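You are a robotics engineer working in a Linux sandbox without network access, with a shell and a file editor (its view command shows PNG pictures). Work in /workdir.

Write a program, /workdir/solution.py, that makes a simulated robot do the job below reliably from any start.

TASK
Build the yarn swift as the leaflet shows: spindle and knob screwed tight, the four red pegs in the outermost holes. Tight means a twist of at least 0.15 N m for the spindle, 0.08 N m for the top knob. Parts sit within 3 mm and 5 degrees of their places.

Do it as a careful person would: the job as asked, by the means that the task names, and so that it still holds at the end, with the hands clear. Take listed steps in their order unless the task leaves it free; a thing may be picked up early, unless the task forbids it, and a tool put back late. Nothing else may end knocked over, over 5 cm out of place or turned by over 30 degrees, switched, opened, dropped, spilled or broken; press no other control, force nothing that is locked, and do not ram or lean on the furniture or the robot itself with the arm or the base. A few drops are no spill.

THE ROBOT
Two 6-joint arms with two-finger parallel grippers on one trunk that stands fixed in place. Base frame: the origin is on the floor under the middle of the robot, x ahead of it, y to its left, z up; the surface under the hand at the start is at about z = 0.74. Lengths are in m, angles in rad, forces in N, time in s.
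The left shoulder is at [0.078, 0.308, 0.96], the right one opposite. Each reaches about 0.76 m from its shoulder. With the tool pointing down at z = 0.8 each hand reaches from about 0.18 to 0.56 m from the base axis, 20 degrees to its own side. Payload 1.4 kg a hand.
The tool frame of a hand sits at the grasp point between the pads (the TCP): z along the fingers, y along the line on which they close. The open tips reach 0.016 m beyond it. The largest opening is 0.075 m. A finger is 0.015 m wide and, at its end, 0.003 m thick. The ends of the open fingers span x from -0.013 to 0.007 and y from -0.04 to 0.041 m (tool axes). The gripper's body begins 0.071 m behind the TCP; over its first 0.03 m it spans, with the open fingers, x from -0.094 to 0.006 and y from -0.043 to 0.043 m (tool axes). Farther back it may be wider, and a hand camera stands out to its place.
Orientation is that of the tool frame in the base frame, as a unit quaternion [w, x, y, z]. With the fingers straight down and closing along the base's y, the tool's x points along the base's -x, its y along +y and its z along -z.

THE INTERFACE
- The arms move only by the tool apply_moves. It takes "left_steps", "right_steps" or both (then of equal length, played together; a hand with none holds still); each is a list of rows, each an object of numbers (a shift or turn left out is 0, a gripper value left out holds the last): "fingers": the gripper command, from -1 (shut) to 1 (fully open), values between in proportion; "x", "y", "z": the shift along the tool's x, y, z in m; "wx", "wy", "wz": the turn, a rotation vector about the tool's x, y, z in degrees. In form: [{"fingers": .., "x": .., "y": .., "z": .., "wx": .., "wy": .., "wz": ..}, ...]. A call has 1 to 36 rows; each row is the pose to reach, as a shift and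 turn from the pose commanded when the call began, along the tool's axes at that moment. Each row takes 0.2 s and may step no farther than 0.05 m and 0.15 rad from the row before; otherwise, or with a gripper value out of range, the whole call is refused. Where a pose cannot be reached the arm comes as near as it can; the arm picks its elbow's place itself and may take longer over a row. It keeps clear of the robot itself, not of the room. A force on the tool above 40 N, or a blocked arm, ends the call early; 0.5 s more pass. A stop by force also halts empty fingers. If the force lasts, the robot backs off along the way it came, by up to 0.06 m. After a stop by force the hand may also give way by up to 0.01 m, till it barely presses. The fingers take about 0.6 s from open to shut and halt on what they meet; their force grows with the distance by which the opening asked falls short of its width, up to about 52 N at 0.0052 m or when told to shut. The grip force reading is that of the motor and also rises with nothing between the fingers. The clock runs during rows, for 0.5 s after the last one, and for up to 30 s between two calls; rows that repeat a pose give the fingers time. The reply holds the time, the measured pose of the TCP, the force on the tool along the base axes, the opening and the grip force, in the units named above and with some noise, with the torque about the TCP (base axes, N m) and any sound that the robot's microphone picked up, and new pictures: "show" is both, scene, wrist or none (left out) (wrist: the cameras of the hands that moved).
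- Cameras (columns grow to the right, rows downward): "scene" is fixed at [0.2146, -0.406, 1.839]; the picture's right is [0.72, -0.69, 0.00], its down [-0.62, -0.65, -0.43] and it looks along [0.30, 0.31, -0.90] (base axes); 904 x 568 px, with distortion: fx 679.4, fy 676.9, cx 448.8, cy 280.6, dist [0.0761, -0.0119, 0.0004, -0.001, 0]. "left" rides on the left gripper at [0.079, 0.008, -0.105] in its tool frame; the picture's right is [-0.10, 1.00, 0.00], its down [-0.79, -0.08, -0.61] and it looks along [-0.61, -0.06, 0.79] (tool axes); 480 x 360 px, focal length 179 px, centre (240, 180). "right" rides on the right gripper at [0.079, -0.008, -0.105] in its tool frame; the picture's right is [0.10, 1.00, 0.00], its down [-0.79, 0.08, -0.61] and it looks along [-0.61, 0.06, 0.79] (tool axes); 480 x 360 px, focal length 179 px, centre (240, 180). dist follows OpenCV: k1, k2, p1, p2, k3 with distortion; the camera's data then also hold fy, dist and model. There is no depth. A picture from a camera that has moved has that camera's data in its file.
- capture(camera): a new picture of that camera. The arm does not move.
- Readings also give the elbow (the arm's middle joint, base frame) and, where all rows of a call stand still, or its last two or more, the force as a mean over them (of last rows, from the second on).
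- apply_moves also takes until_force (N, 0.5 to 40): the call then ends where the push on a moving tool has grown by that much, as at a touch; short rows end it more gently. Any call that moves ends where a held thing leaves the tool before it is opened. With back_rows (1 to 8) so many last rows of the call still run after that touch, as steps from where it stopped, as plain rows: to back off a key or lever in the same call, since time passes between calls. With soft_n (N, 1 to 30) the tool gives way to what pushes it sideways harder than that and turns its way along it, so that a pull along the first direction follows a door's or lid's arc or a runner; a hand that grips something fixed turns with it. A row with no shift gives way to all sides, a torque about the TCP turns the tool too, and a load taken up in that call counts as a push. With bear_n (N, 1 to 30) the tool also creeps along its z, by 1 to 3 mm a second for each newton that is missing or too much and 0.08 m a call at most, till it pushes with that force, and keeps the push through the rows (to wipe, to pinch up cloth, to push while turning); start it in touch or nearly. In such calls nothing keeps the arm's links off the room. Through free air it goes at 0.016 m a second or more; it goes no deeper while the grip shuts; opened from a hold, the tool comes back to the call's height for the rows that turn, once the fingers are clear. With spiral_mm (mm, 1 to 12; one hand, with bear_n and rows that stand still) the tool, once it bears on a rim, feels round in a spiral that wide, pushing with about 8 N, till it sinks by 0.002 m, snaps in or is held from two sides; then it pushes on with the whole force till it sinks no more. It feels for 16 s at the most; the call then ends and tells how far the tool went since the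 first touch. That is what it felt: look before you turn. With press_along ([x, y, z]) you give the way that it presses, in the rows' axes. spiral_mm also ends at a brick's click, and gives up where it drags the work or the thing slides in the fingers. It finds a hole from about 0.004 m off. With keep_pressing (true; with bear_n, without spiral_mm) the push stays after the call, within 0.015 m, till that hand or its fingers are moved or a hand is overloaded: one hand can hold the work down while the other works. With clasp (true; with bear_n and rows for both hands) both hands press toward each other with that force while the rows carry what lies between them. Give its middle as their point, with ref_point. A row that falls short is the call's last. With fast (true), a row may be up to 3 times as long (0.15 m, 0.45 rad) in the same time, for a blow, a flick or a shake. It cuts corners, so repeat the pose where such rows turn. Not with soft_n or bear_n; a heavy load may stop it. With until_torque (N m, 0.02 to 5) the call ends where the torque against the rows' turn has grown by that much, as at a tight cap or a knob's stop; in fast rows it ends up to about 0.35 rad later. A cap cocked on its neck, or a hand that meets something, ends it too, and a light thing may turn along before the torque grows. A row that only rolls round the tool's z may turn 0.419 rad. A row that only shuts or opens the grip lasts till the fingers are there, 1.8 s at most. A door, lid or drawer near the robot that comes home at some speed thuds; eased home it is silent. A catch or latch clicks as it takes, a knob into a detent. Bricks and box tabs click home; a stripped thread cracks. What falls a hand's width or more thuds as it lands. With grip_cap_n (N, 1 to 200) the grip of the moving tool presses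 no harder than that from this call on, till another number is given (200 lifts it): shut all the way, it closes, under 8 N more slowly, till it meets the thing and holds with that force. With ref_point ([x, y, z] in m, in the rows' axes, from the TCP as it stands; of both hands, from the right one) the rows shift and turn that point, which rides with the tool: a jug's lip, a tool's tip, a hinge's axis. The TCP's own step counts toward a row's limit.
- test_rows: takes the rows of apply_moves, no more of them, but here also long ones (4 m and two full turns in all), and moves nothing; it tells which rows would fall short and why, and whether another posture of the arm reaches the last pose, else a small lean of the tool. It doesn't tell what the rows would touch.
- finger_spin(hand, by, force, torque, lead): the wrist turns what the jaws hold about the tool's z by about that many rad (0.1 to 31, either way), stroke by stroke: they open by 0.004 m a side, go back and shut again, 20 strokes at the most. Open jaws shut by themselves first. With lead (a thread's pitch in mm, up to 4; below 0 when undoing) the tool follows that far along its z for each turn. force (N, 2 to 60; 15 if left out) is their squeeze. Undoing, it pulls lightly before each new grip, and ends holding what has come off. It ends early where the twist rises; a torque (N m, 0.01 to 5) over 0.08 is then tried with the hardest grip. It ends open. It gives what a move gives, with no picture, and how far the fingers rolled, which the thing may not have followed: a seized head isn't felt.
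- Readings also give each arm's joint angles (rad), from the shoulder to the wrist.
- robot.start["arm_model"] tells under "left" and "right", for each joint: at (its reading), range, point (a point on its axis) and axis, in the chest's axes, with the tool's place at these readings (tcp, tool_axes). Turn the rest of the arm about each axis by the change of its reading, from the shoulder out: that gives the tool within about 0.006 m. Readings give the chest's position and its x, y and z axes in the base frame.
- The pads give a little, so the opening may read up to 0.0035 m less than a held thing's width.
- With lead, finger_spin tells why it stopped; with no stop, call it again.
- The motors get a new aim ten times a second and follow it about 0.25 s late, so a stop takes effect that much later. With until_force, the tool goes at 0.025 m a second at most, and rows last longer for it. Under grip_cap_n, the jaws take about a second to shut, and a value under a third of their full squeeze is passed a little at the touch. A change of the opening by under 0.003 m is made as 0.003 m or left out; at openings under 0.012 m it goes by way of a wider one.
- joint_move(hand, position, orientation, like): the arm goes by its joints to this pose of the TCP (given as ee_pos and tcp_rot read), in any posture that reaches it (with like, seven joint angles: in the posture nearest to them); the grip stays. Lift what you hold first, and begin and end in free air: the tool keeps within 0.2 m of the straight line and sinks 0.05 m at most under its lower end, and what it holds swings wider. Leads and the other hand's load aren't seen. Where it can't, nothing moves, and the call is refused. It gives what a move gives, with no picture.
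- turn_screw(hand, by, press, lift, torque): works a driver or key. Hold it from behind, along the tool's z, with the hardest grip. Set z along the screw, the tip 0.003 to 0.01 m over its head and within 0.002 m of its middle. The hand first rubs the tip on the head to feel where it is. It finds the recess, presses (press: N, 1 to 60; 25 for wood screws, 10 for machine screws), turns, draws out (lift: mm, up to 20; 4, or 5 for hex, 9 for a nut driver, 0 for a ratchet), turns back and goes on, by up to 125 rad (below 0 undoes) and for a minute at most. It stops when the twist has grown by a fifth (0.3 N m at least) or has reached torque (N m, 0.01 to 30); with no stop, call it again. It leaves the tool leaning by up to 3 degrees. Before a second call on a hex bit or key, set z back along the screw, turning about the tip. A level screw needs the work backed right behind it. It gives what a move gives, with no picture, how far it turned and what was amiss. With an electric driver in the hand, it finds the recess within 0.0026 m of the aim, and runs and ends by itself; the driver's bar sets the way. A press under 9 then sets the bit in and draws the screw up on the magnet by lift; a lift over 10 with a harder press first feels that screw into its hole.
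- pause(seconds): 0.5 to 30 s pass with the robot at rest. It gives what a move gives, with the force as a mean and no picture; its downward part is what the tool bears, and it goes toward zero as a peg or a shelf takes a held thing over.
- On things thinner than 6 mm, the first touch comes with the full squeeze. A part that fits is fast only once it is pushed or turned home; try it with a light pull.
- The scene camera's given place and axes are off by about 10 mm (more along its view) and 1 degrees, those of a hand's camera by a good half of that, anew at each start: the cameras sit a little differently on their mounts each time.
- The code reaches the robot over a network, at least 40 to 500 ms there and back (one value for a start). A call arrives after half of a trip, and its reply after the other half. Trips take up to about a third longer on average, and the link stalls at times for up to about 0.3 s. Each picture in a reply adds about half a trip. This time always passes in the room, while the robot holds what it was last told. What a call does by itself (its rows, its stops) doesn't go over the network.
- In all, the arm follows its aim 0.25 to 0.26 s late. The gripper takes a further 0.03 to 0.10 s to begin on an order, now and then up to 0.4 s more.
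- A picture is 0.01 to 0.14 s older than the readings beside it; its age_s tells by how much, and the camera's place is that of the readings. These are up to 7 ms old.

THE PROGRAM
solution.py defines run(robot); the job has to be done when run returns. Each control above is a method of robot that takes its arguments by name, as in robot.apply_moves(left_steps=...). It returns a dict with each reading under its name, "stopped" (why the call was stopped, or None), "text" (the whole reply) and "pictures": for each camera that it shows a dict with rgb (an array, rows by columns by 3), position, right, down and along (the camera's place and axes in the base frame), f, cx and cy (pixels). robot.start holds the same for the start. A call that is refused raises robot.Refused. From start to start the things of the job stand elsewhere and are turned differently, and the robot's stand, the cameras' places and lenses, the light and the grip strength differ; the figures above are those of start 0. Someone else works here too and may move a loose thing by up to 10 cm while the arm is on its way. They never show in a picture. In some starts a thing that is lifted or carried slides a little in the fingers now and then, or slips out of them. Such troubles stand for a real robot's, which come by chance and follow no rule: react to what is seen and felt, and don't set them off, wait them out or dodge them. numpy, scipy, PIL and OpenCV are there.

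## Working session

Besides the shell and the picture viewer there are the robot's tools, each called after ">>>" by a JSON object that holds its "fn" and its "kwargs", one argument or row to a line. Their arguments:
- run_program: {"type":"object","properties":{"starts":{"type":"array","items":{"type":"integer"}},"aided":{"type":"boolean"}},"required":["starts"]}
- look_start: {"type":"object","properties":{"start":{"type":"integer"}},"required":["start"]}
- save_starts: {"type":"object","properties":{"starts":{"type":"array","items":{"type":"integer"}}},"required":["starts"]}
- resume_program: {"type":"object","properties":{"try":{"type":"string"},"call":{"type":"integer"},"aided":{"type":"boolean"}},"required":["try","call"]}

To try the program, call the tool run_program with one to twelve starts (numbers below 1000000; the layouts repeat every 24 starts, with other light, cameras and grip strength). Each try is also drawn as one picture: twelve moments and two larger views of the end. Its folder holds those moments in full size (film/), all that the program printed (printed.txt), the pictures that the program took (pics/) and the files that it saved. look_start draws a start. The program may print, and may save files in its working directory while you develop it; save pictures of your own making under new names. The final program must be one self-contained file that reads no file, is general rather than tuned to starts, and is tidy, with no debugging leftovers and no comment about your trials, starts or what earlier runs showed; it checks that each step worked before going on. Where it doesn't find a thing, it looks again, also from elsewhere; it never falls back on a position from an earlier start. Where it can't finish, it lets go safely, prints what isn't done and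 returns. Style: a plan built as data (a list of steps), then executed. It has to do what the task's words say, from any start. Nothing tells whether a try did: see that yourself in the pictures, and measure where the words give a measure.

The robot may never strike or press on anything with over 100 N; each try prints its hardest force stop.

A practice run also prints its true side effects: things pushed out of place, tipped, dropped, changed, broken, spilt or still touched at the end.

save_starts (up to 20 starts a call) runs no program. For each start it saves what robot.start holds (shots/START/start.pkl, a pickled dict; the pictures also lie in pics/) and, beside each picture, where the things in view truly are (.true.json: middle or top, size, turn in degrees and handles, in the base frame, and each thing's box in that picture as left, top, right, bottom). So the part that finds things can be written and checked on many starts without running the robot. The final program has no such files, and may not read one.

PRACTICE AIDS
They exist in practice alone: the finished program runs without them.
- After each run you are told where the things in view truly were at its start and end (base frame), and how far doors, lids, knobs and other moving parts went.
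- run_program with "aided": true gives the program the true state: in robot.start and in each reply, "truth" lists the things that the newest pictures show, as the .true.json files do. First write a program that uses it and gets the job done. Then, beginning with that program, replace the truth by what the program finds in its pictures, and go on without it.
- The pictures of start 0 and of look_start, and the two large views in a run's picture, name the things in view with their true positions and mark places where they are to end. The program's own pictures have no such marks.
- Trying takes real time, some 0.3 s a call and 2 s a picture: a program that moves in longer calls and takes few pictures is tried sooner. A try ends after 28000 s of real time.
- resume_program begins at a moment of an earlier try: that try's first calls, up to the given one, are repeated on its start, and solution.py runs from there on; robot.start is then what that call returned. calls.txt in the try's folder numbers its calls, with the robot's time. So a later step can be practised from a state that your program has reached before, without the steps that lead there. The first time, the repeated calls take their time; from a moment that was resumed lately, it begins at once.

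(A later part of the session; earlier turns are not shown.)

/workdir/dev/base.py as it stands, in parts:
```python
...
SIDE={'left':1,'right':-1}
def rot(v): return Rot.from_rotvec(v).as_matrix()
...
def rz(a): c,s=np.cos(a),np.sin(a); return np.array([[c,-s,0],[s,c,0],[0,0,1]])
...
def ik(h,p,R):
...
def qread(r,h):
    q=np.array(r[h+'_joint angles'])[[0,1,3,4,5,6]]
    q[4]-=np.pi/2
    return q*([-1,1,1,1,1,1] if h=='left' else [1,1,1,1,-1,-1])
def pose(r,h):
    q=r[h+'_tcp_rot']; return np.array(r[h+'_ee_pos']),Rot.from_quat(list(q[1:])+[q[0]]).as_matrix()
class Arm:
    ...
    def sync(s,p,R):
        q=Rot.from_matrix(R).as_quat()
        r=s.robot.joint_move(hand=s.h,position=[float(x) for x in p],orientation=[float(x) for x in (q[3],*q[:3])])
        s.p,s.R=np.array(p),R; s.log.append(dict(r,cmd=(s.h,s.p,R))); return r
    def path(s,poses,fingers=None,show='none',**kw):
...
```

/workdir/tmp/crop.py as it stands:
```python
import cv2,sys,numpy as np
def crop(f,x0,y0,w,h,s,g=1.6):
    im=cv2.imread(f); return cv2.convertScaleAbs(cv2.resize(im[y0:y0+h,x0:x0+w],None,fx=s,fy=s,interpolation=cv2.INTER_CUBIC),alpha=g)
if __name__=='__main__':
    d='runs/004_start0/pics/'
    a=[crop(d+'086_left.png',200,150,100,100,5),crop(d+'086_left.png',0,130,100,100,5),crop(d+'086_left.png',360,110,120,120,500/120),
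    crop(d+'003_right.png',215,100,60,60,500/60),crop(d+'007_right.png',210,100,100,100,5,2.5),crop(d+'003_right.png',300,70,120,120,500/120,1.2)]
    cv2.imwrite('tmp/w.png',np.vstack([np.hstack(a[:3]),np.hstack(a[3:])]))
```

>>> {"fn": "run_program", "kwargs": {
  "starts": [8,9,1],
  "aided": true
}}

```text
start 8: the program ran to its end; ended at 452 s after 175 calls; force stops 0; side effects: none; picture: runs/005_start8/film.png
truly, at the start (base frame, m): studded foot middle [0.485, 0.0, 0.763], turned -90.0 degrees; cross foot middle [0.475, -0.335, 0.758], turned 0.0 degrees; wooden collar middle [0.555, -0.152, 0.768], turned -46.0 degrees; bearing ring middle [0.55, -0.265, 0.752], turned -90.0 degrees; lower arm middle [0.278, 0.0, 0.757], turned -90.0 degrees; upper arm middle [0.338, 0.0, 0.757], turned -90.0 degrees; brass washer middle [0.305, -0.27, 0.758], turned -90.0 degrees; skein peg middle [0.56, 0.325, 0.796], turned -90.0 degrees; skein peg middle [0.49, 0.325, 0.796], turned -90.0 degrees; skein peg middle [0.56, 0.27, 0.796], turned -90.0 degrees; skein peg middle [0.49, 0.27, 0.796], turned -90.0 degrees; spindle middle [0.56, 0.19, 0.788], turned -90.0 degrees; top knob middle [0.45, -0.255, 0.757], turned -90.0 degrees; tea towel middle [0.402, 0.501, 0.76], its own corners [[0.445, 0.488, 0.741], [0.481, 0.608, 0.742], [0.404, 0.588, 0.742], [0.287, 0.444, 0.741]], 24% lying open; work board middle [0.43, 0.0, 0.752], turned -90.0 degrees; swift leaflet middle [0.737, -0.325, 0.873], turned -90.0 degrees
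truly, at the end (base frame, m): studded foot middle [0.485, 0.0, 0.763], turned -90.0 degrees; cross foot middle [0.475, -0.335, 0.758], turned 0.0 degrees; wooden collar middle [0.555, -0.152, 0.768], turned -46.0 degrees; bearing ring middle [0.55, -0.265, 0.752], turned -90.0 degrees; lower arm middle [0.278, 0.0, 0.757], turned -90.0 degrees; upper arm middle [0.338, 0.0, 0.757], turned -90.0 degrees; brass washer middle [0.305, -0.27, 0.758], turned -90.0 degrees; skein peg middle [0.56, 0.325, 0.796], turned -90.0 degrees; skein peg middle [0.49, 0.325, 0.796], turned -90.0 degrees; skein peg middle [0.56, 0.27, 0.796], turned -90.0 degrees; skein peg middle [0.49, 0.27, 0.796], turned -90.0 degrees; spindle middle [0.56, 0.19, 0.788], turned -90.0 degrees; top knob middle [0.45, -0.255, 0.757], turned -90.0 degrees; tea towel middle [0.402, 0.501, 0.76], its own corners [[0.445, 0.488, 0.741], [0.481, 0.608, 0.742], [0.404, 0.588, 0.742], [0.287, 0.444, 0.741]], 24% lying open

start 9: the program ran to its end; ended at 460 s after 175 calls; force stops 0; side effects: none; picture: runs/005_start9/film.png
truly, at the start (base frame, m): studded foot middle [0.485, 0.0, 0.763], turned -90.0 degrees; cross foot middle [0.475, -0.335, 0.758], turned 0.0 degrees; wooden collar middle [0.576, -0.112, 0.768], turned 89.0 degrees; bearing ring middle [0.472, -0.403, 0.744], turned 140.0 degrees; lower arm middle [0.278, 0.0, 0.757], turned -90.0 degrees; upper arm middle [0.338, 0.0, 0.757], turned -90.0 degrees; brass washer middle [0.305, -0.27, 0.758], turned -90.0 degrees; skein peg middle [0.56, 0.325, 0.796], turned -90.0 degrees; skein peg middle [0.49, 0.325, 0.796], turned -90.0 degrees; skein peg middle [0.56, 0.27, 0.796], turned -90.0 degrees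; skein peg middle [0.49, 0.27, 0.796], turned -90.0 degrees; spindle middle [0.56, 0.19, 0.788], turned -90.0 degrees; top knob middle [0.45, -0.255, 0.757], turned -90.0 degrees; tea towel middle [0.402, 0.501, 0.76], its own corners [[0.445, 0.488, 0.741], [0.481, 0.608, 0.742], [0.404, 0.588, 0.742], [0.287, 0.444, 0.741]], 24% lying open; work board middle [0.43, 0.0, 0.752], turned -90.0 degrees
truly, at the end (base frame, m): studded foot middle [0.485, 0.0, 0.763], turned -90.0 degrees; cross foot middle [0.475, -0.335, 0.758], turned 0.0 degrees; wooden collar middle [0.576, -0.112, 0.768], turned 89.0 degrees; bearing ring middle [0.472, -0.403, 0.744], turned 140.0 degrees; lower arm middle [0.278, 0.0, 0.757], turned -90.0 degrees; upper arm middle [0.338, 0.0, 0.757], turned -90.0 degrees; brass washer middle [0.305, -0.27, 0.758], turned -90.0 degrees; skein peg middle [0.56, 0.325, 0.796], turned -90.0 degrees; skein peg middle [0.49, 0.325, 0.796], turned -90.0 degrees; skein peg middle [0.56, 0.27, 0.796], turned -90.0 degrees; skein peg middle [0.49, 0.27, 0.796], turned -90.0 degrees; spindle middle [0.56, 0.19, 0.788], turned -90.0 degrees; top knob middle [0.45, -0.255, 0.757], turned -90.0 degrees; tea towel middle [0.402, 0.501, 0.76], its own corners [[0.445, 0.488, 0.741], [0.481, 0.608, 0.742], [0.404, 0.588, 0.742], [0.287, 0.444, 0.741]], 24% lying open

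start 1: the program ran to its end; ended at 405 s after 175 calls; force stops 0; side effects: none; picture: runs/005_start1/film.png
truly, at the start (base frame, m): studded foot middle [0.485, 0.0, 0.763], turned -90.0 degrees; cross foot middle [0.512, -0.352, 0.758], turned -178.0 degrees; wooden collar middle [0.556, -0.158, 0.768], turned -5.0 degrees; bearing ring middle [0.365, -0.437, 0.744], turned -1.0 degrees; lower arm middle [0.278, 0.0, 0.757], turned -90.0 degrees; upper arm middle [0.338, 0.0, 0.757], turned -90.0 degrees; brass washer middle [0.305, -0.27, 0.758], turned -90.0 degrees; skein peg middle [0.56, 0.325, 0.796], turned -90.0 degrees; skein peg middle [0.49, 0.325, 0.796], turned -90.0 degrees; skein peg middle [0.56, 0.27, 0.796], turned -90.0 degrees; skein peg middle [0.49, 0.27, 0.796], turned -90.0 degrees; spindle middle [0.56, 0.19, 0.788], turned -90.0 degrees; top knob middle [0.45, -0.255, 0.757], turned -90.0 degrees; tea towel middle [0.402, 0.501, 0.76], its own corners [[0.445, 0.488, 0.741], [0.481, 0.608, 0.742], [0.404, 0.588, 0.742], [0.287, 0.444, 0.741]], 24% lying open; work board middle [0.43, 0.0, 0.752], turned -90.0 degrees; swift leaflet middle [0.745, -0.34, 0.873], turned -90.0 degrees
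truly, at the end (base frame, m): studded foot middle [0.485, 0.0, 0.763], turned -90.0 degrees; cross foot middle [0.512, -0.352, 0.758], turned -178.0 degrees; wooden collar middle [0.556, -0.158, 0.768], turned -5.0 degrees; bearing ring middle [0.365, -0.437, 0.744], turned -1.0 degrees; lower arm middle [0.278, 0.0, 0.757], turned -90.0 degrees; upper arm middle [0.338, 0.0, 0.757], turned -90.0 degrees; brass washer middle [0.305, -0.27, 0.758], turned -90.0 degrees; skein peg middle [0.56, 0.325, 0.796], turned -90.0 degrees; skein peg middle [0.49, 0.325, 0.796], turned -90.0 degrees; skein peg middle [0.56, 0.27, 0.796], turned -90.0 degrees; skein peg middle [0.49, 0.27, 0.796], turned -90.0 degrees; spindle middle [0.56, 0.19, 0.788], turned -90.0 degrees; top knob middle [0.45, -0.255, 0.757], turned -90.0 degrees; tea towel middle [0.402, 0.501, 0.76], its own corners [[0.445, 0.488, 0.741], [0.481, 0.608, 0.742], [0.404, 0.588, 0.742], [0.287, 0.444, 0.741]], 24% lying open
```

```bash
cd /workdir; df -h /workdir | tail -1; du -sh runs; cat runs/005_start8/printed.txt | head; cat > tmp/a.py <<'E'
import sys; sys.path.insert(0,'dev')
from base import *
np.set_printoptions(precision=1,suppress=True,linewidth=250)
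for s in [8,1]:
    L=pickle.load(open(f'runs/005_start{s}/log.pkl','rb'))
    S=[r for r in L[1:] if r['cmd'][0]=='right' and not r['pictures']][2:-1]
    C=np.array([ik(*r['cmd']) for r in S]);Q=np.array([qread(r,'right') for r in S])
    E=(Q-C)*1e3
    for j in range(6):
        print(s,j,'own',E[j*16:j*16+16,j])
    print('others j1',E[32:,1]);print('others j0',E[16:,0])
    for h in SIDE:
        S=[r for r in L[1:] if r['cmd'][0]==h and r['pictures']]
        C=np.array([ik(*r['cmd']) for r in S]);Q=np.array([qread(r,h) for r in S])
        sg=np.sign(np.diff(C,axis=0));E=(Q-C)[1:]*1e3
        for j in range(6): print(h,j,'up %.1f+-%.1f down %.1f+-%.1f'%(E[sg[:,j]>0,j].mean(),E[sg[:,j]>0,j].std(),E[sg[:,j]<0,j].mean(),E[sg[:,j]<0,j].std()))
E
python3 tmp/a.py
```

```text
/dev/vda        252G  1.7G   80G   2% /
205M	runs
8 0 own [-5.9 -1.9 -2.9 -0.9 -1.9  3.1  6.1  4.1  5.1  4.1  2.1  0.1  3.1 -1.9 -0.9 -0.9]
8 1 own [ -7. -13. -13. -14. -19.  -5.   3.  10.  16.  17.  17.  18.  14.   4.  -4. -14.]
8 2 own [  5.8  -4.2 -10.2  -5.2 -11.2  -1.2  -3.2   6.8  -8.2  -3.2   1.8   0.8   3.8  -4.2  -5.2   3.8]
8 3 own [ 1.9 -6.1 -4.1 -7.1 -8.1  1.9  5.9  3.9  8.9  8.9 16.9 10.9 15.9  1.9 -2.1 -2.1]
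8 4 own [ 0. -5. -1. -8. -9.  1.  6.  4.  5.  6.  4.  4. 12.  4. -1. -8.]
8 5 own [ 3.3 -4.7 -4.7 -2.7 -3.7  6.3  6.3  7.3 10.3  6.3 11.3  7.3 11.3  3.3 -1.7 -7.7]
others j1 [-15. -12.  -8.  -8.  -7.  -7.  -3.  -3.  -3.  -3.  -3.  -3.  -3.  -3.  -3.  -1.  -1.  -1.  -1.  -1.  -1.  -1.  -1.  -1.  -1.  -1.  -1.  -1.  -1.  -1.  -1.  -1.  -1.  -1.  -1.  -1.  -1.  -1.  -1.  -1.  -1.  -1.  -1.  -1.  -1.  -1.  -1.  -1.  -1.
  -1.  -1.  -1.  -1.  -1.  -1.  -1.  -1.  -1.  -1.  -1.  -1.  -1.  -1.  -1.  -1.]
others j0 [-1.9  0.1  0.1  0.1  0.1  0.1  0.1 -1.9  0.1  0.1  0.1  0.1  0.1  0.1  0.1 -1.9  0.1 -1.9 -1.9 -1.9 -3.9 -1.9  0.1 -1.9  0.1  0.1 -3.9  0.1  0.1  0.1  1.1  1.1  0.1  1.1  1.1 -1.9  0.1  0.1 -1.9  0.1  0.1 -1.9  1.1 -1.9  0.1  0.1  0.1  1.1  0.1
  0.1 -1.9  0.1  1.1  0.1  0.1 -1.9  0.1  0.1  0.1  1.1 -1.9  0.1  0.1  0.1  0.1  0.1  1.1  0.1  1.1  0.1  0.1 -1.9  0.1  0.1  0.1  0.1 -1.9  0.1  0.1  0.1  1.1]
left 0 up -3.9+-1.9 down 4.2+-2.0
left 1 up -12.1+-6.0 down 8.4+-3.2
left 2 up -4.0+-3.7 down 10.0+-9.0
left 3 up -5.3+-4.5 down 3.8+-3.2
left 4 up -7.5+-3.5 down 7.7+-2.7
left 5 up -5.7+-3.3 down 5.1+-2.6
right 0 up -1.7+-2.1 down 2.2+-1.7
right 1 up -11.1+-5.7 down 10.8+-4.8
right 2 up -4.9+-3.9 down 9.4+-5.6
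right 3 up -6.4+-4.4 down 3.1+-4.8
right 4 up -5.3+-3.1 down 5.9+-2.1
right 5 up -4.2+-2.8 down 5.3+-2.1
1 0 own [-3.9 -2.9 -0.9 -3.9 -3.9  3.1  4.1  4.1  1.1  3.1  4.1  3.1  5.1  0.1 -2.9 -3.9]
1 1 own [ -3. -11. -13. -12. -10.  -0.   8.  18.  14.  23.  22.  18.  21.  11.   3.  -7.]
1 2 own [ -6.2 -13.2 -12.2  -6.2  -4.2  -0.2   1.8   2.8   3.8   3.8  -0.2   5.8  10.8  -2.2   2.8   6.8]
1 3 own [-3.1 -8.1 -6.1 -7.1 -1.1 -2.1  7.9  5.9  8.9  8.9 11.9 14.9 11.9  1.9 -2.1  1.9]
1 4 own [ 0.  0. -3. -6. -9.  1.  4.  5.  3.  6.  8. 11.  7. -3. -1. -8.]
1 5 own [-0.7 -6.7 -4.7 -9.7 -8.7 -0.7  2.3  5.3  1.3  4.3  0.3  7.3  1.3 -3.7 -8.7 -4.7]
others j1 [-5. -3. -1. -0.  2. -0. -0. -1. -1. -1. -1. -1. -1. -1. -1. -0. -0. -0. -0. -0. -0. -0. -0. -1. -1. -0. -0. -0. -0. -1. -0. -0. -0. -0. -0. -0. -0. -0. -0. -1. -0. -0. -0. -0. -0. -0. -0. -0. -0. -0. -0. -0. -0. -0. -0. -0. -0. -0. -0. -0. -0. -0.
 -0. -0. -0.]
others j0 [-1.9 -3.9 -1.9 -1.9 -1.9 -1.9 -1.9  0.1  0.1  0.1  0.1  0.1  0.1  0.1  0.1  1.1  1.1  1.1  1.1  1.1  1.1  0.1  0.1  0.1  0.1  0.1  0.1  0.1  0.1  1.1  0.1  1.1  0.1  1.1  1.1 -1.9  1.1  0.1  0.1 -3.9 -1.9  0.1  0.1  0.1  1.1  0.1  0.1 -1.9 -1.9
  0.1  0.1  0.1  1.1  0.1  0.1  1.1  0.1  1.1  1.1  1.1  1.1  1.1  0.1  1.1  0.1  0.1  0.1  1.1  1.1  1.1  1.1  0.1  1.1  1.1  0.1  1.1  0.1  0.1  1.1  0.1  0.1]
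left 0 up -1.7+-2.4 down 3.2+-2.2
left 1 up -10.2+-5.7 down 12.2+-6.0
left 2 up -7.7+-3.8 down 7.8+-8.7
left 3 up -4.1+-6.1 down 4.7+-3.5
left 4 up -6.7+-1.8 down 5.9+-2.0
left 5 up -6.2+-3.5 down 5.9+-2.4
right 0 up -2.9+-2.4 down 3.2+-2.3
right 1 up -9.5+-3.4 down 9.8+-3.9
right 2 up -2.4+-5.6 down 8.8+-6.0
right 3 up -5.4+-4.9 down 1.6+-5.7
right 4 up -5.0+-3.2 down 5.4+-2.4
right 5 up -7.0+-2.9 down 4.9+-3.3
```

```bash
cd /workdir; cat > tmp/a.py <<'E'
import sys; sys.path.insert(0,'dev')
from base import *
np.set_printoptions(precision=1,suppress=True,linewidth=250)
for s in [8]:
    L=pickle.load(open(f'runs/005_start{s}/log.pkl','rb'))
    S=[r for r in L[1:] if r['cmd'][0]=='right' and not r['pictures']][2:-1]
    for r in S[48:]:
        h,p,R=r['cmd'];pm,Rm=pose(r,h)
        print(r['time'],(qread(r,h)-ik(h,p,R))*1e3,(pm-p)*1e3,r['right_force'],r['right_wrist_torque'])
E
python3 tmp/a.py
```

```text
406.7 [ 0.1 -1.  -3.2  1.9  0.  -0.7] [0.3 0.4 1.5] [-2.9, -1.3, -0.6] [-0.01, -0.03, 0.04]
407.6 [ 1.1 -1.  -4.2 -6.1  0.  -0.7] [2.2 1.8 1.9] [1.0, 0.7, 0.1] [0.07, -0.02, -0.02]
408.8 [ 1.1 -1.   0.8 -4.1  0.  -0.7] [0.3 0.6 0.2] [-4.1, -2.8, -0.4] [0.03, -0.03, -0.04]
409.6 [-1.9 -1.   0.8 -7.1  1.  -0.7] [1.4 0.  0.1] [-3.9, -2.2, -1.0] [0.02, -0.04, -0.01]
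410.5 [ 0.1 -1.   0.8 -8.1  1.  -0.7] [2.  0.7 0.7] [3.0, 2.2, 0.8] [0.0, 0.04, 0.0]
411.4 [ 0.1 -1.   0.8  1.9  1.  -0.7] [-0.5 -0.1  0.2] [-5.5, -3.9, -1.2] [-0.01, -0.05, -0.01]
412.3 [-1.9 -1.   2.8  5.9  1.  -0.7] [-1.7 -1.7 -0.1] [-2.2, -0.9, -0.3] [-0.06, 0.01, 0.04]
413.2 [ 0.1 -1.   0.8  3.9  0.  -0.7] [-0.9 -0.7  0.1] [-1.4, 0.0, -0.6] [0.0, 0.01, 0.03]
414.2 [ 0.1 -1.  -4.2  8.9  1.  -0.7] [-0.8 -0.2  1.7] [5.2, 2.3, 1.2] [-0.08, 0.04, -0.01]
415.1 [-1.9 -1.  -3.2  8.9  0.  -0.7] [-0.5 -1.   1.1] [-1.1, -0.5, -0.3] [-0.04, 0.02, 0.0]
416.0 [ 1.1 -1.  -8.2 16.9  0.  -0.7] [-1.5 -0.3  2.4] [-2.3, -0.9, -0.9] [-0.03, 0.02, 0.03]
416.9 [-1.9 -1.  -8.2 10.9  0.  -0.7] [-0.2 -0.6  2.5] [-0.7, 0.3, -0.5] [-0.05, 0.01, -0.04]
417.8 [ 0.1 -1.  -8.2 15.9  0.  -0.7] [-0.6 -0.8  2.6] [-0.2, 0.3, -0.8] [-0.07, 0.03, 0.0]
418.7 [ 0.1 -1.  -4.2  1.9  0.  -0.7] [0.7 0.1 1.7] [2.7, 1.7, 0.9] [-0.02, -0.01, 0.0]
419.6 [ 0.1 -1.  -1.2 -2.1 -2.  -0.7] [1.1 0.4 1.2] [2.5, 1.6, 0.4] [0.01, 0.01, 0.04]
420.4 [ 1.1 -1.  -1.2 -2.1 -2.  -0.7] [0.9 0.7 1.2] [3.9, 1.6, 0.8] [-0.02, -0.01, 0.05]
421.4 [ 0.1 -1.  -1.2 -5.1  0.  -0.7] [1.4 0.5 0.5] [-4.0, -2.9, -0.6] [0.07, -0.08, 0.0]
422.3 [ 0.1 -1.  -1.2 -3.1 -5.  -0.7] [ 1.5 -0.3  0.8] [-1.1, -1.4, -0.4] [-0.02, 0.04, 0.01]
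423.1 [-1.9 -1.   0.8 -1.1 -1.   3.3] [ 0.8 -0.6  0.7] [-0.2, 0.6, -1.8] [-0.02, -0.05, -0.04]
424.0 [ 0.1 -1.  -1.2 -0.1 -8.   1.3] [ 1.1 -1.   0.8] [-1.2, -1.3, -0.3] [-0.04, -0.08, -0.02]
424.9 [ 1.1 -1.  -1.2  1.9 -9.   1.3] [ 0.  -1.   0.6] [-5.7, -3.6, -1.4] [-0.02, -0.03, 0.06]
425.9 [ 0.1 -1.  -1.2  1.9  1.   1.3] [-0.3 -0.4  0.8] [1.9, 0.4, 0.5] [-0.02, 0.01, 0.0]
426.7 [ 0.1 -1.  -1.2  3.9  6.   3.3] [-0.6  0.2  1. ] [5.8, 1.3, 0.6] [0.02, 0.02, -0.03]
427.8 [-1.9 -1.   0.8  3.9  4.   1.3] [-0.7 -0.4  0.4] [-4.4, -2.3, -0.9] [-0.01, -0.1, -0.02]
428.7 [ 0.1 -1.   0.8  3.9  5.   1.3] [-1.2  0.7  0.7] [3.2, 1.4, -0.2] [0.03, 0.07, -0.02]
429.6 [ 0.1 -1.  -1.2  3.9  6.  -0.7] [-1.   0.5  0.7] [1.5, 1.0, 0.1] [0.03, 0.04, -0.02]
430.4 [ 0.1 -1.  -1.2  3.9  4.  -0.7] [-1.1  0.2  0.4] [-1.6, 0.0, 0.0] [0.05, 0.01, 0.02]
431.4 [ 1.1 -1.  -1.2  3.9  4.  -0.7] [-1.2  0.4  0.8] [1.0, 0.5, 0.2] [0.0, 0.02, 0.01]
432.4 [-1.9 -1.  -1.2  5.9 12.   1.3] [-1.4  0.6  0.5] [-5.3, -2.1, 0.0] [0.06, -0.02, 0.02]
433.2 [ 0.1 -1.  -1.2  5.9  4.   1.3] [-0.8 -0.2  0.5] [-4.9, -2.1, -1.4] [0.01, -0.02, -0.01]
434.1 [ 0.1 -1.  -6.2  3.9 -1.  -0.7] [1.1 0.4 2.1] [0.8, 1.0, 0.6] [-0.05, 0.02, -0.02]
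435.1 [ 0.1 -1.  -4.2  3.9 -8.  -0.7] [ 1.6 -0.8  2. ] [-0.7, -0.7, -0.6] [-0.01, -0.04, 0.01]
436.0 [ 0.1 -1.  -4.2  5.9 -5.   3.3] [ 0.9 -0.9  1.7] [-3.2, -2.0, -0.5] [-0.03, -0.03, -0.03]
436.9 [ 0.1 -1.  -6.2  3.9 -7.  -4.7] [ 1.2 -0.2  2. ] [1.4, 1.5, 0.3] [0.02, 0.06, -0.05]
437.8 [ 1.1 -1.  -6.2  3.9 -5.  -4.7] [0.9 0.1 2. ] [1.5, 0.8, 0.5] [-0.02, 0.01, 0.0]
438.8 [ 0.1 -1.  -4.2  3.9 -5.  -2.7] [ 1.  -0.   1.8] [0.7, 1.3, 0.1] [-0.03, 0.0, -0.02]
439.7 [ 1.1 -1.  -6.2  3.9 -7.  -3.7] [0.6 0.7 1.9] [-0.4, 0.5, 0.5] [0.01, 0.02, -0.03]
440.6 [ 0.1 -1.  -4.2  1.9 -4.   6.3] [ 1.  -0.3  1.8] [-0.6, -0.5, 0.1] [-0.03, 0.0, -0.02]
441.4 [ 0.1 -1.  -4.2  3.9 -4.   6.3] [0.8 0.1 1.8] [-1.7, -1.3, -1.0] [-0.02, -0.04, -0.01]
442.3 [-1.9 -1.  -4.2  3.9 -2.   7.3] [ 1.4 -0.9  1.6] [-3.6, -3.0, -0.2] [-0.02, -0.04, 0.07]
443.2 [ 0.1 -1.  -4.2  1.9 -4.  10.3] [ 1.3 -0.9  1.9] [2.6, 1.9, 0.2] [-0.07, 0.01, 0.0]
444.1 [ 0.1 -1.  -4.2  3.9 -4.   6.3] [ 1.1 -0.5  1.6] [-0.3, 0.0, 0.5] [-0.04, 0.0, 0.03]
445.0 [ 0.1 -1.  -4.2  3.9 -2.  11.3] [ 1.  -0.5  1.8] [3.0, 2.3, -0.1] [-0.06, 0.01, 0.06]
445.9 [ 0.1 -1.  -4.2  3.9 -2.   7.3] [ 1.  -0.4  1.9] [0.0, -0.5, -0.2] [-0.04, 0.0, 0.0]
446.8 [-1.9 -1.  -4.2  3.9 -2.  11.3] [ 1.2 -0.8  1.8] [0.4, 0.1, 0.1] [-0.04, -0.03, 0.03]
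447.6 [ 0.1 -1.  -4.2  3.9 -2.   3.3] [ 1.  -0.   1.9] [1.9, 1.3, 0.0] [-0.02, 0.04, 0.0]
448.5 [ 0.1 -1.  -4.2  3.9 -2.  -1.7] [1.  0.1 1.8] [-0.2, 0.5, 1.0] [-0.02, 0.01, 0.0]
449.4 [ 0.1 -1.  -4.2  3.9 -2.  -7.7] [0.8 0.4 1.9] [2.7, 1.3, 0.0] [-0.03, 0.04, -0.02]
450.3 [ 1.1 -1.  -1.2  1.9 -2.  -3.7] [-0.2  0.2  0.8] [-3.1, -2.4, -0.9] [0.05, -0.06, -0.01]
```

```bash
cd /workdir
cat > dev/eye.py <<'E'
import numpy as np, cv2
from base import *
MM=1e-3
def frame(p=(0,0,0),R=np.eye(3)):
    T=np.eye(4);T[:3,:3]=R;T[:3,3]=p;return T
def inv(T): return frame(-T[:3,:3].T@T[:3,3],T[:3,:3].T)
def apply(T,X): return X@T[:3,:3].T+T[:3,3]
def nudge(d): return frame(d[:3],rot(d[3:]))
def unit(v): return v/np.maximum(np.linalg.norm(v,axis=-1,keepdims=True),1e-12)
def adjoint(T):
    R=T[:3,:3];A=np.zeros((6,6));A[:3,:3]=A[3:,3:]=R;A[:3,3:]=np.cross(T[:3,3],R.T).T;return A
ANY,FELT,TABLE,PINE,WALNUT,RED,WHITE,BRASS,BLACK,STEEL,HOLE,GRIP=range(12)
class Shape:
    """Convex solids and sharp edges of a thing, given in mm in its own frame."""
    def __init__(s):
        s.polys=[];s.cones=[];s.holes=[];s.lines=[]
    def line(s,a,b,tag=''):
        a,b=np.array(a)*MM,np.array(b)*MM;n=max(2,int(np.linalg.norm(b-a)/MM))
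        s.lines.append((a+np.outer((np.arange(n)+.5)/n,b-a),np.tile((b-a)/n,(n,1)),tag));return s
    def circle(s,x,y,z,r,tag=''):
        n=max(32,int(6*r)//4*4);a=(np.arange(n)+.5)*2*np.pi/n;c,n_=np.cos(a),np.sin(a)
        P=np.c_[x+r*c,y+r*n_,z+0*a]*MM;T=np.c_[-n_,c,0*a]*r*2*np.pi/n*MM
        for k in np.split(np.arange(n),4): s.lines.append((P[k],T[k],tag))
        return s
    def box(s,x,y,z,mat,edges=True):
        s.polys.append((np.vstack([-np.eye(3),np.eye(3)]),np.array([-x[0],-y[0],-z[0],x[1],y[1],z[1]])*MM,mat))
        if edges: s.prism([(x[0],z[0]),(x[1],z[0]),(x[1],z[1]),(x[0],z[1])],y)
        return s
    def prism(s,outline,y):
        for (x0,z0),(x1,z1) in zip(outline,outline[1:]+outline[:1]):
            s.line((x0,y[0],z0),(x0,y[1],z0),f'across {abs(x0)} {z0}')
            for v in y: s.line((x0,v,z0),(x1,v,z1),f'along {z0}' if z0==z1 else f'up {abs(x0)}')
        return s
    def lathe(s,profile,mat,x=0,y=0,rims=None):
        for (r0,z0),(r1,z1) in zip(profile,profile[1:]):
            if z1>z0: s.cones.append((np.array([x,y,z0,z1,r0,r1])*MM,mat))
        for i,(r,z) in enumerate(profile):
            if rims is None or i in rims: s.circle(x,y,z,r,f'rim {r} {z}')
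        return s
    def hole(s,x,y,z,r):
        s.holes.append(np.array([x,y,z,r])*MM);return s.circle(x,y,z,r,f'hole {abs(x)} {z}')
    def edges(s,eye):
        """Edge points, their steps along the edge and the edge's number, as seen from eye."""
        out=list(s.lines)
        for (x,y,z0,z1,r0,r1),_ in s.cones:
            e=eye-[x,y,0];d=np.hypot(e[0],e[1]);c=(r0+(r1-r0)*(e[2]-z0)/(z1-z0))/max(d,1e-9)
            if abs(c)<1:
                n=max(1,int((z1-z0)/MM));t=(np.arange(n)+.5)/n
                for a in np.arctan2(e[1],e[0])+np.array([1,-1])*np.arccos(c):
                    A,B=(np.array([x+r*np.cos(a),y+r*np.sin(a),z]) for r,z in((r0,z0),(r1,z1)))
                    out.append((A+np.outer(t,B-A),np.tile((B-A)/n,(n,1)),f'limb {r0/MM:.1f} {z0/MM:.1f}'))
        s.tags=[o[2] for o in out]
        return np.vstack([o[0] for o in out]),np.vstack([o[1] for o in out]),np.concatenate([np.full(len(o[0]),i) for i,o in enumerate(out)])
    def cast(s,eye,D):
        """Depth, material and normal of the first hit of the rays eye + t D."""
        t=np.full(len(D),np.inf);mat=np.zeros(len(D),int);N=np.zeros((len(D),3))
        with np.errstate(all='ignore'):
            for A,b,m in s.polys:
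                den=D@A.T;u=(b-A@eye)/den;near=np.where(den<0,u,-np.inf);k=near.argmax(1);t0=near.max(1)
                hit=(t0<=np.where(den>=0,u,np.inf).min(1))&(t0>0)&(t0<t)
                t[hit]=t0[hit];mat[hit]=m;N[hit]=A[k[hit]]
            for (x,y,z0,z1,r0,r1),m in s.cones:
                e=eye-[x,y,0];k=(r1-r0)/(z1-z0);re=r0+k*(e[2]-z0)
                a=D[:,0]**2+D[:,1]**2-(k*D[:,2])**2;b=D[:,:2]@e[:2]-re*k*D[:,2]
                t0=(-b-np.sqrt(b*b-a*(e[:2]@e[:2]-re*re)))/a;z=e[2]+t0*D[:,2]
                hit=(z>=z0)&(z<=z1)&(t0>0)&(t0<t)
                t[hit]=t0[hit];mat[hit]=m
                N[hit]=unit(np.c_[unit(e[:2]+t0[hit,None]*D[hit,:2]),np.full(hit.sum(),-k)])
                for zc,r,up in((z0,r0,-1),(z1,r1,1)):
                    if (e[2]-zc)*up>0:
                        t0=(zc-e[2])/D[:,2];hit=(((e[:2]+t0[:,None]*D[:,:2])**2).sum(1)<=r*r)&(t0>0)&(t0<t)
                        t[hit]=t0[hit];mat[hit]=m;N[hit]=(0,0,up)
            if s.holes:
                X=eye+t[:,None]*D
                for x,y,z,r in s.holes: mat[(abs(X[:,2]-z)<1e-5)&(np.hypot(X[:,0]-x,X[:,1]-y)<r)]=HOLE
        return t,mat,N
    def hull(s,points,mat):
        from scipy.spatial import ConvexHull
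        E=np.unique(ConvexHull(np.array(points)*MM).equations.round(7),axis=0)
        s.polys.append((E[:,:3],-E[:,3],mat));return s
def lapped(length,width,height,notch,mat,up):
    a,n,h=length/2,notch/2,height/2;y=(-width/2,width/2);s=Shape()
    s.box((-a,-n),y,(0,height),mat,False).box((n,a),y,(0,height),mat,False).box((-n,n),y,(0,h) if up else (h,height),mat,False)
    e,o=(height,0) if up else (0,height)
    return s.prism([(-a,o),(a,o),(a,e),(n,e),(n,h),(-n,h),(-n,e),(-a,e)],y)
E
cat > dev/geo.py <<'E'
from eye import *
def long_arm(up):
    s=lapped(420,28,18,29,PINE,up).hole(0,0,9 if up else 18,5.8)
    for x in (135,165,195): s.hole(x,0,18,4.6).hole(-x,0,18,4.6)
    return s
SH={'lower arm':long_arm(True),'upper arm':long_arm(False),
'studded foot':lapped(240,40,20,41,WALNUT,True).lathe([(4,10),(4,31)],STEEL),
'cross foot':lapped(240,40,20,41,WALNUT,False).hole(0,0,20,4.6),
'work board':Shape().box((-180,180),(-370,370),(-8,0),FELT),
'table':Shape().box((-215,400),(-520,620),(-30,-8),TABLE,False),
'block':Shape().box((-53,53),(-45,45),(0,12),PINE),
'holder':Shape().lathe([(19,0),(19,10)],PINE),
'skein peg':Shape().lathe([(4,0),(4,16),(6,16),(6,84),(7,90),(5,96)],RED),
'spindle':Shape().lathe([(9,0),(9,20),(5,20),(5,69),(3,69),(3,80)],STEEL),
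'wooden collar':Shape().lathe([(22,0),(22,40)],WALNUT).hole(0,0,40,5.8),
'bearing ring':Shape().lathe([(17,0),(17,8)],WHITE).hole(0,0,8,5.8),
'brass washer':Shape().lathe([(13.5,0),(13.5,3)],BRASS).hole(0,0,3,5.8),
'top knob':Shape().lathe([(15,0),(15,14),(13,15),(8,18),(1,19)],BLACK),
}
def truth_bodies(tr):
    B=[]
    for t in tr:
        n=t['name']
        if n in SH and n!='work board': B.append((n,frame([*t['centre'][:2],t['foot_top_z'][0]],rz(np.radians(t['yaw'])))))
    T=[t for t in tr if t['name']=='studded foot'][0]
    F=frame([*T['centre'][:2],0.748],rz(np.radians(T['yaw']+90)))@frame([-0.055,0,0])
    B+=[('work board',F),('table',F),('block',F@frame([0.095,0.2975,0])),('holder',F@frame([0.13,0.19,0]))]
    return B
def camT(P): return frame(P['position'],np.c_[P['right'],P['down'],P['along']])
def proj(X,f=179.4): return X[...,:2]/X[...,2:]*f+[239.5,179.5]
def cast(bodies,C,uv,f=179.4):
    D=np.c_[(uv-[239.5,179.5])/f,np.ones(len(uv))]
    t=np.full(len(D),np.inf);mat=np.zeros(len(D),int);N=np.zeros((len(D),3));who=np.full(len(D),-1)
    for i,(sh,T) in enumerate(bodies):
        M=inv(T)@C;a,m,n=sh.cast(M[:3,3],D@M[:3,:3].T);k=a<t
        t[k]=a[k];mat[k]=m[k];N[k]=n[k]@T[:3,:3].T;who[k]=i
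    return t,mat,N,who
def overlay(rgb,bodies,C,s=3,gain=1.5,col=(0,255,255)):
    im=cv2.convertScaleAbs(cv2.resize(rgb[...,::-1],None,fx=s,fy=s,interpolation=cv2.INTER_CUBIC),alpha=gain)
    for sh,T in bodies:
        if not sh.lines and not sh.cones: continue
        M=inv(C)@T;P,_,_=sh.edges(inv(M)[:3,3]);X=apply(M,P);X=X[X[:,2]>0.02];uv=proj(X)
        k=(uv>0).all(1)&(uv<[479,359]).all(1);X,uv=X[k],uv[k]
        t=cast(bodies,C,uv)[0];uv=uv[t>X[:,2]-0.001]
        p=np.round((uv+.5)*s-.5).astype(int);im[p[:,1],p[:,0]]=col
    return im
E
cat > tmp/a.py <<'E'
import sys,json; sys.path.insert(0,'dev')
from geo import *
L=pickle.load(open('runs/005_start8/log.pkl','rb'))
B=[(SH[n],T) for n,T in truth_bodies(json.load(open('shots/8/pics/000_scene.true.json'))['things'])]
S=[list(r['pictures'].values())[0] for r in L[1:] if r['pictures']]
ims=[overlay(P['rgb'],B,camT(P),s=1) for P in S[::6]]
cv2.imwrite('tmp/w.png',np.vstack([np.hstack(ims[i*4:i*4+4]) for i in range(3)]))
E
python3 tmp/a.py
```

```text
(no output)
```

View /workdir/tmp/w.png

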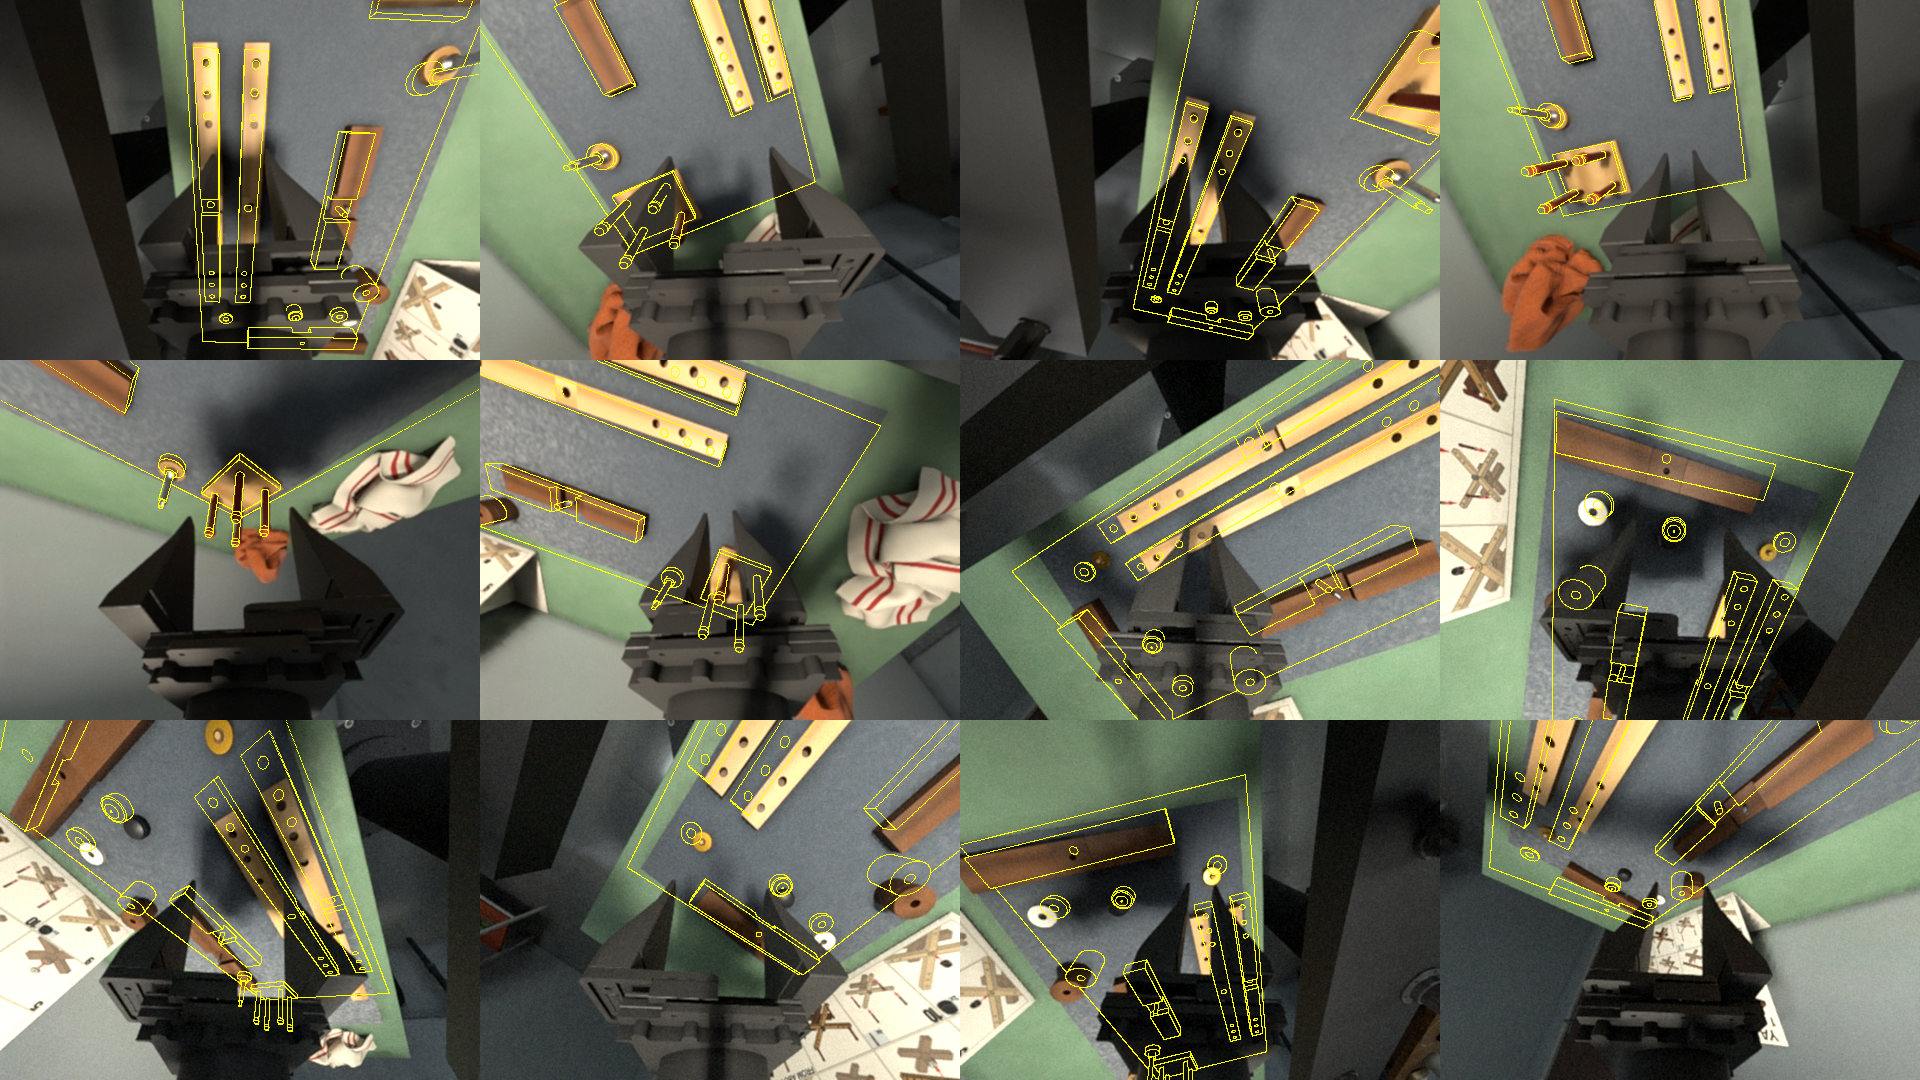

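```bash
cd /workdir; cat > tmp/a.py <<'E'
import sys,json; sys.path.insert(0,'dev'); sys.path.insert(0,'tmp')
from geo import *
from crop import crop
a=[crop('shots/20/pics/000_scene.png',240,100,240,220,2.5,2.2),crop('shots/13/pics/000_scene.png',400,140,180,165,10/3,2.5),crop('shots/17/pics/000_scene.png',240,100,240,220,2.5,2.2)]
L=pickle.load(open('runs/005_start9/log.pkl','rb'))
b=[]
for h in SIDE:
    S=[r['pictures'][h]['rgb'] for r in L[1:] if h in r['pictures'] and r[h+'_gripper_width']>0.07]
    m=np.mean(S,0)[120:,90:390,::-1]
    b.append(cv2.convertScaleAbs(cv2.resize(m,None,fx=3,fy=3,interpolation=cv2.INTER_CUBIC),alpha=3))
cv2.imwrite('tmp/w.png',np.vstack([np.hstack(a),np.hstack(b)]))
E
python3 tmp/a.py
```

```text
(no output)
```

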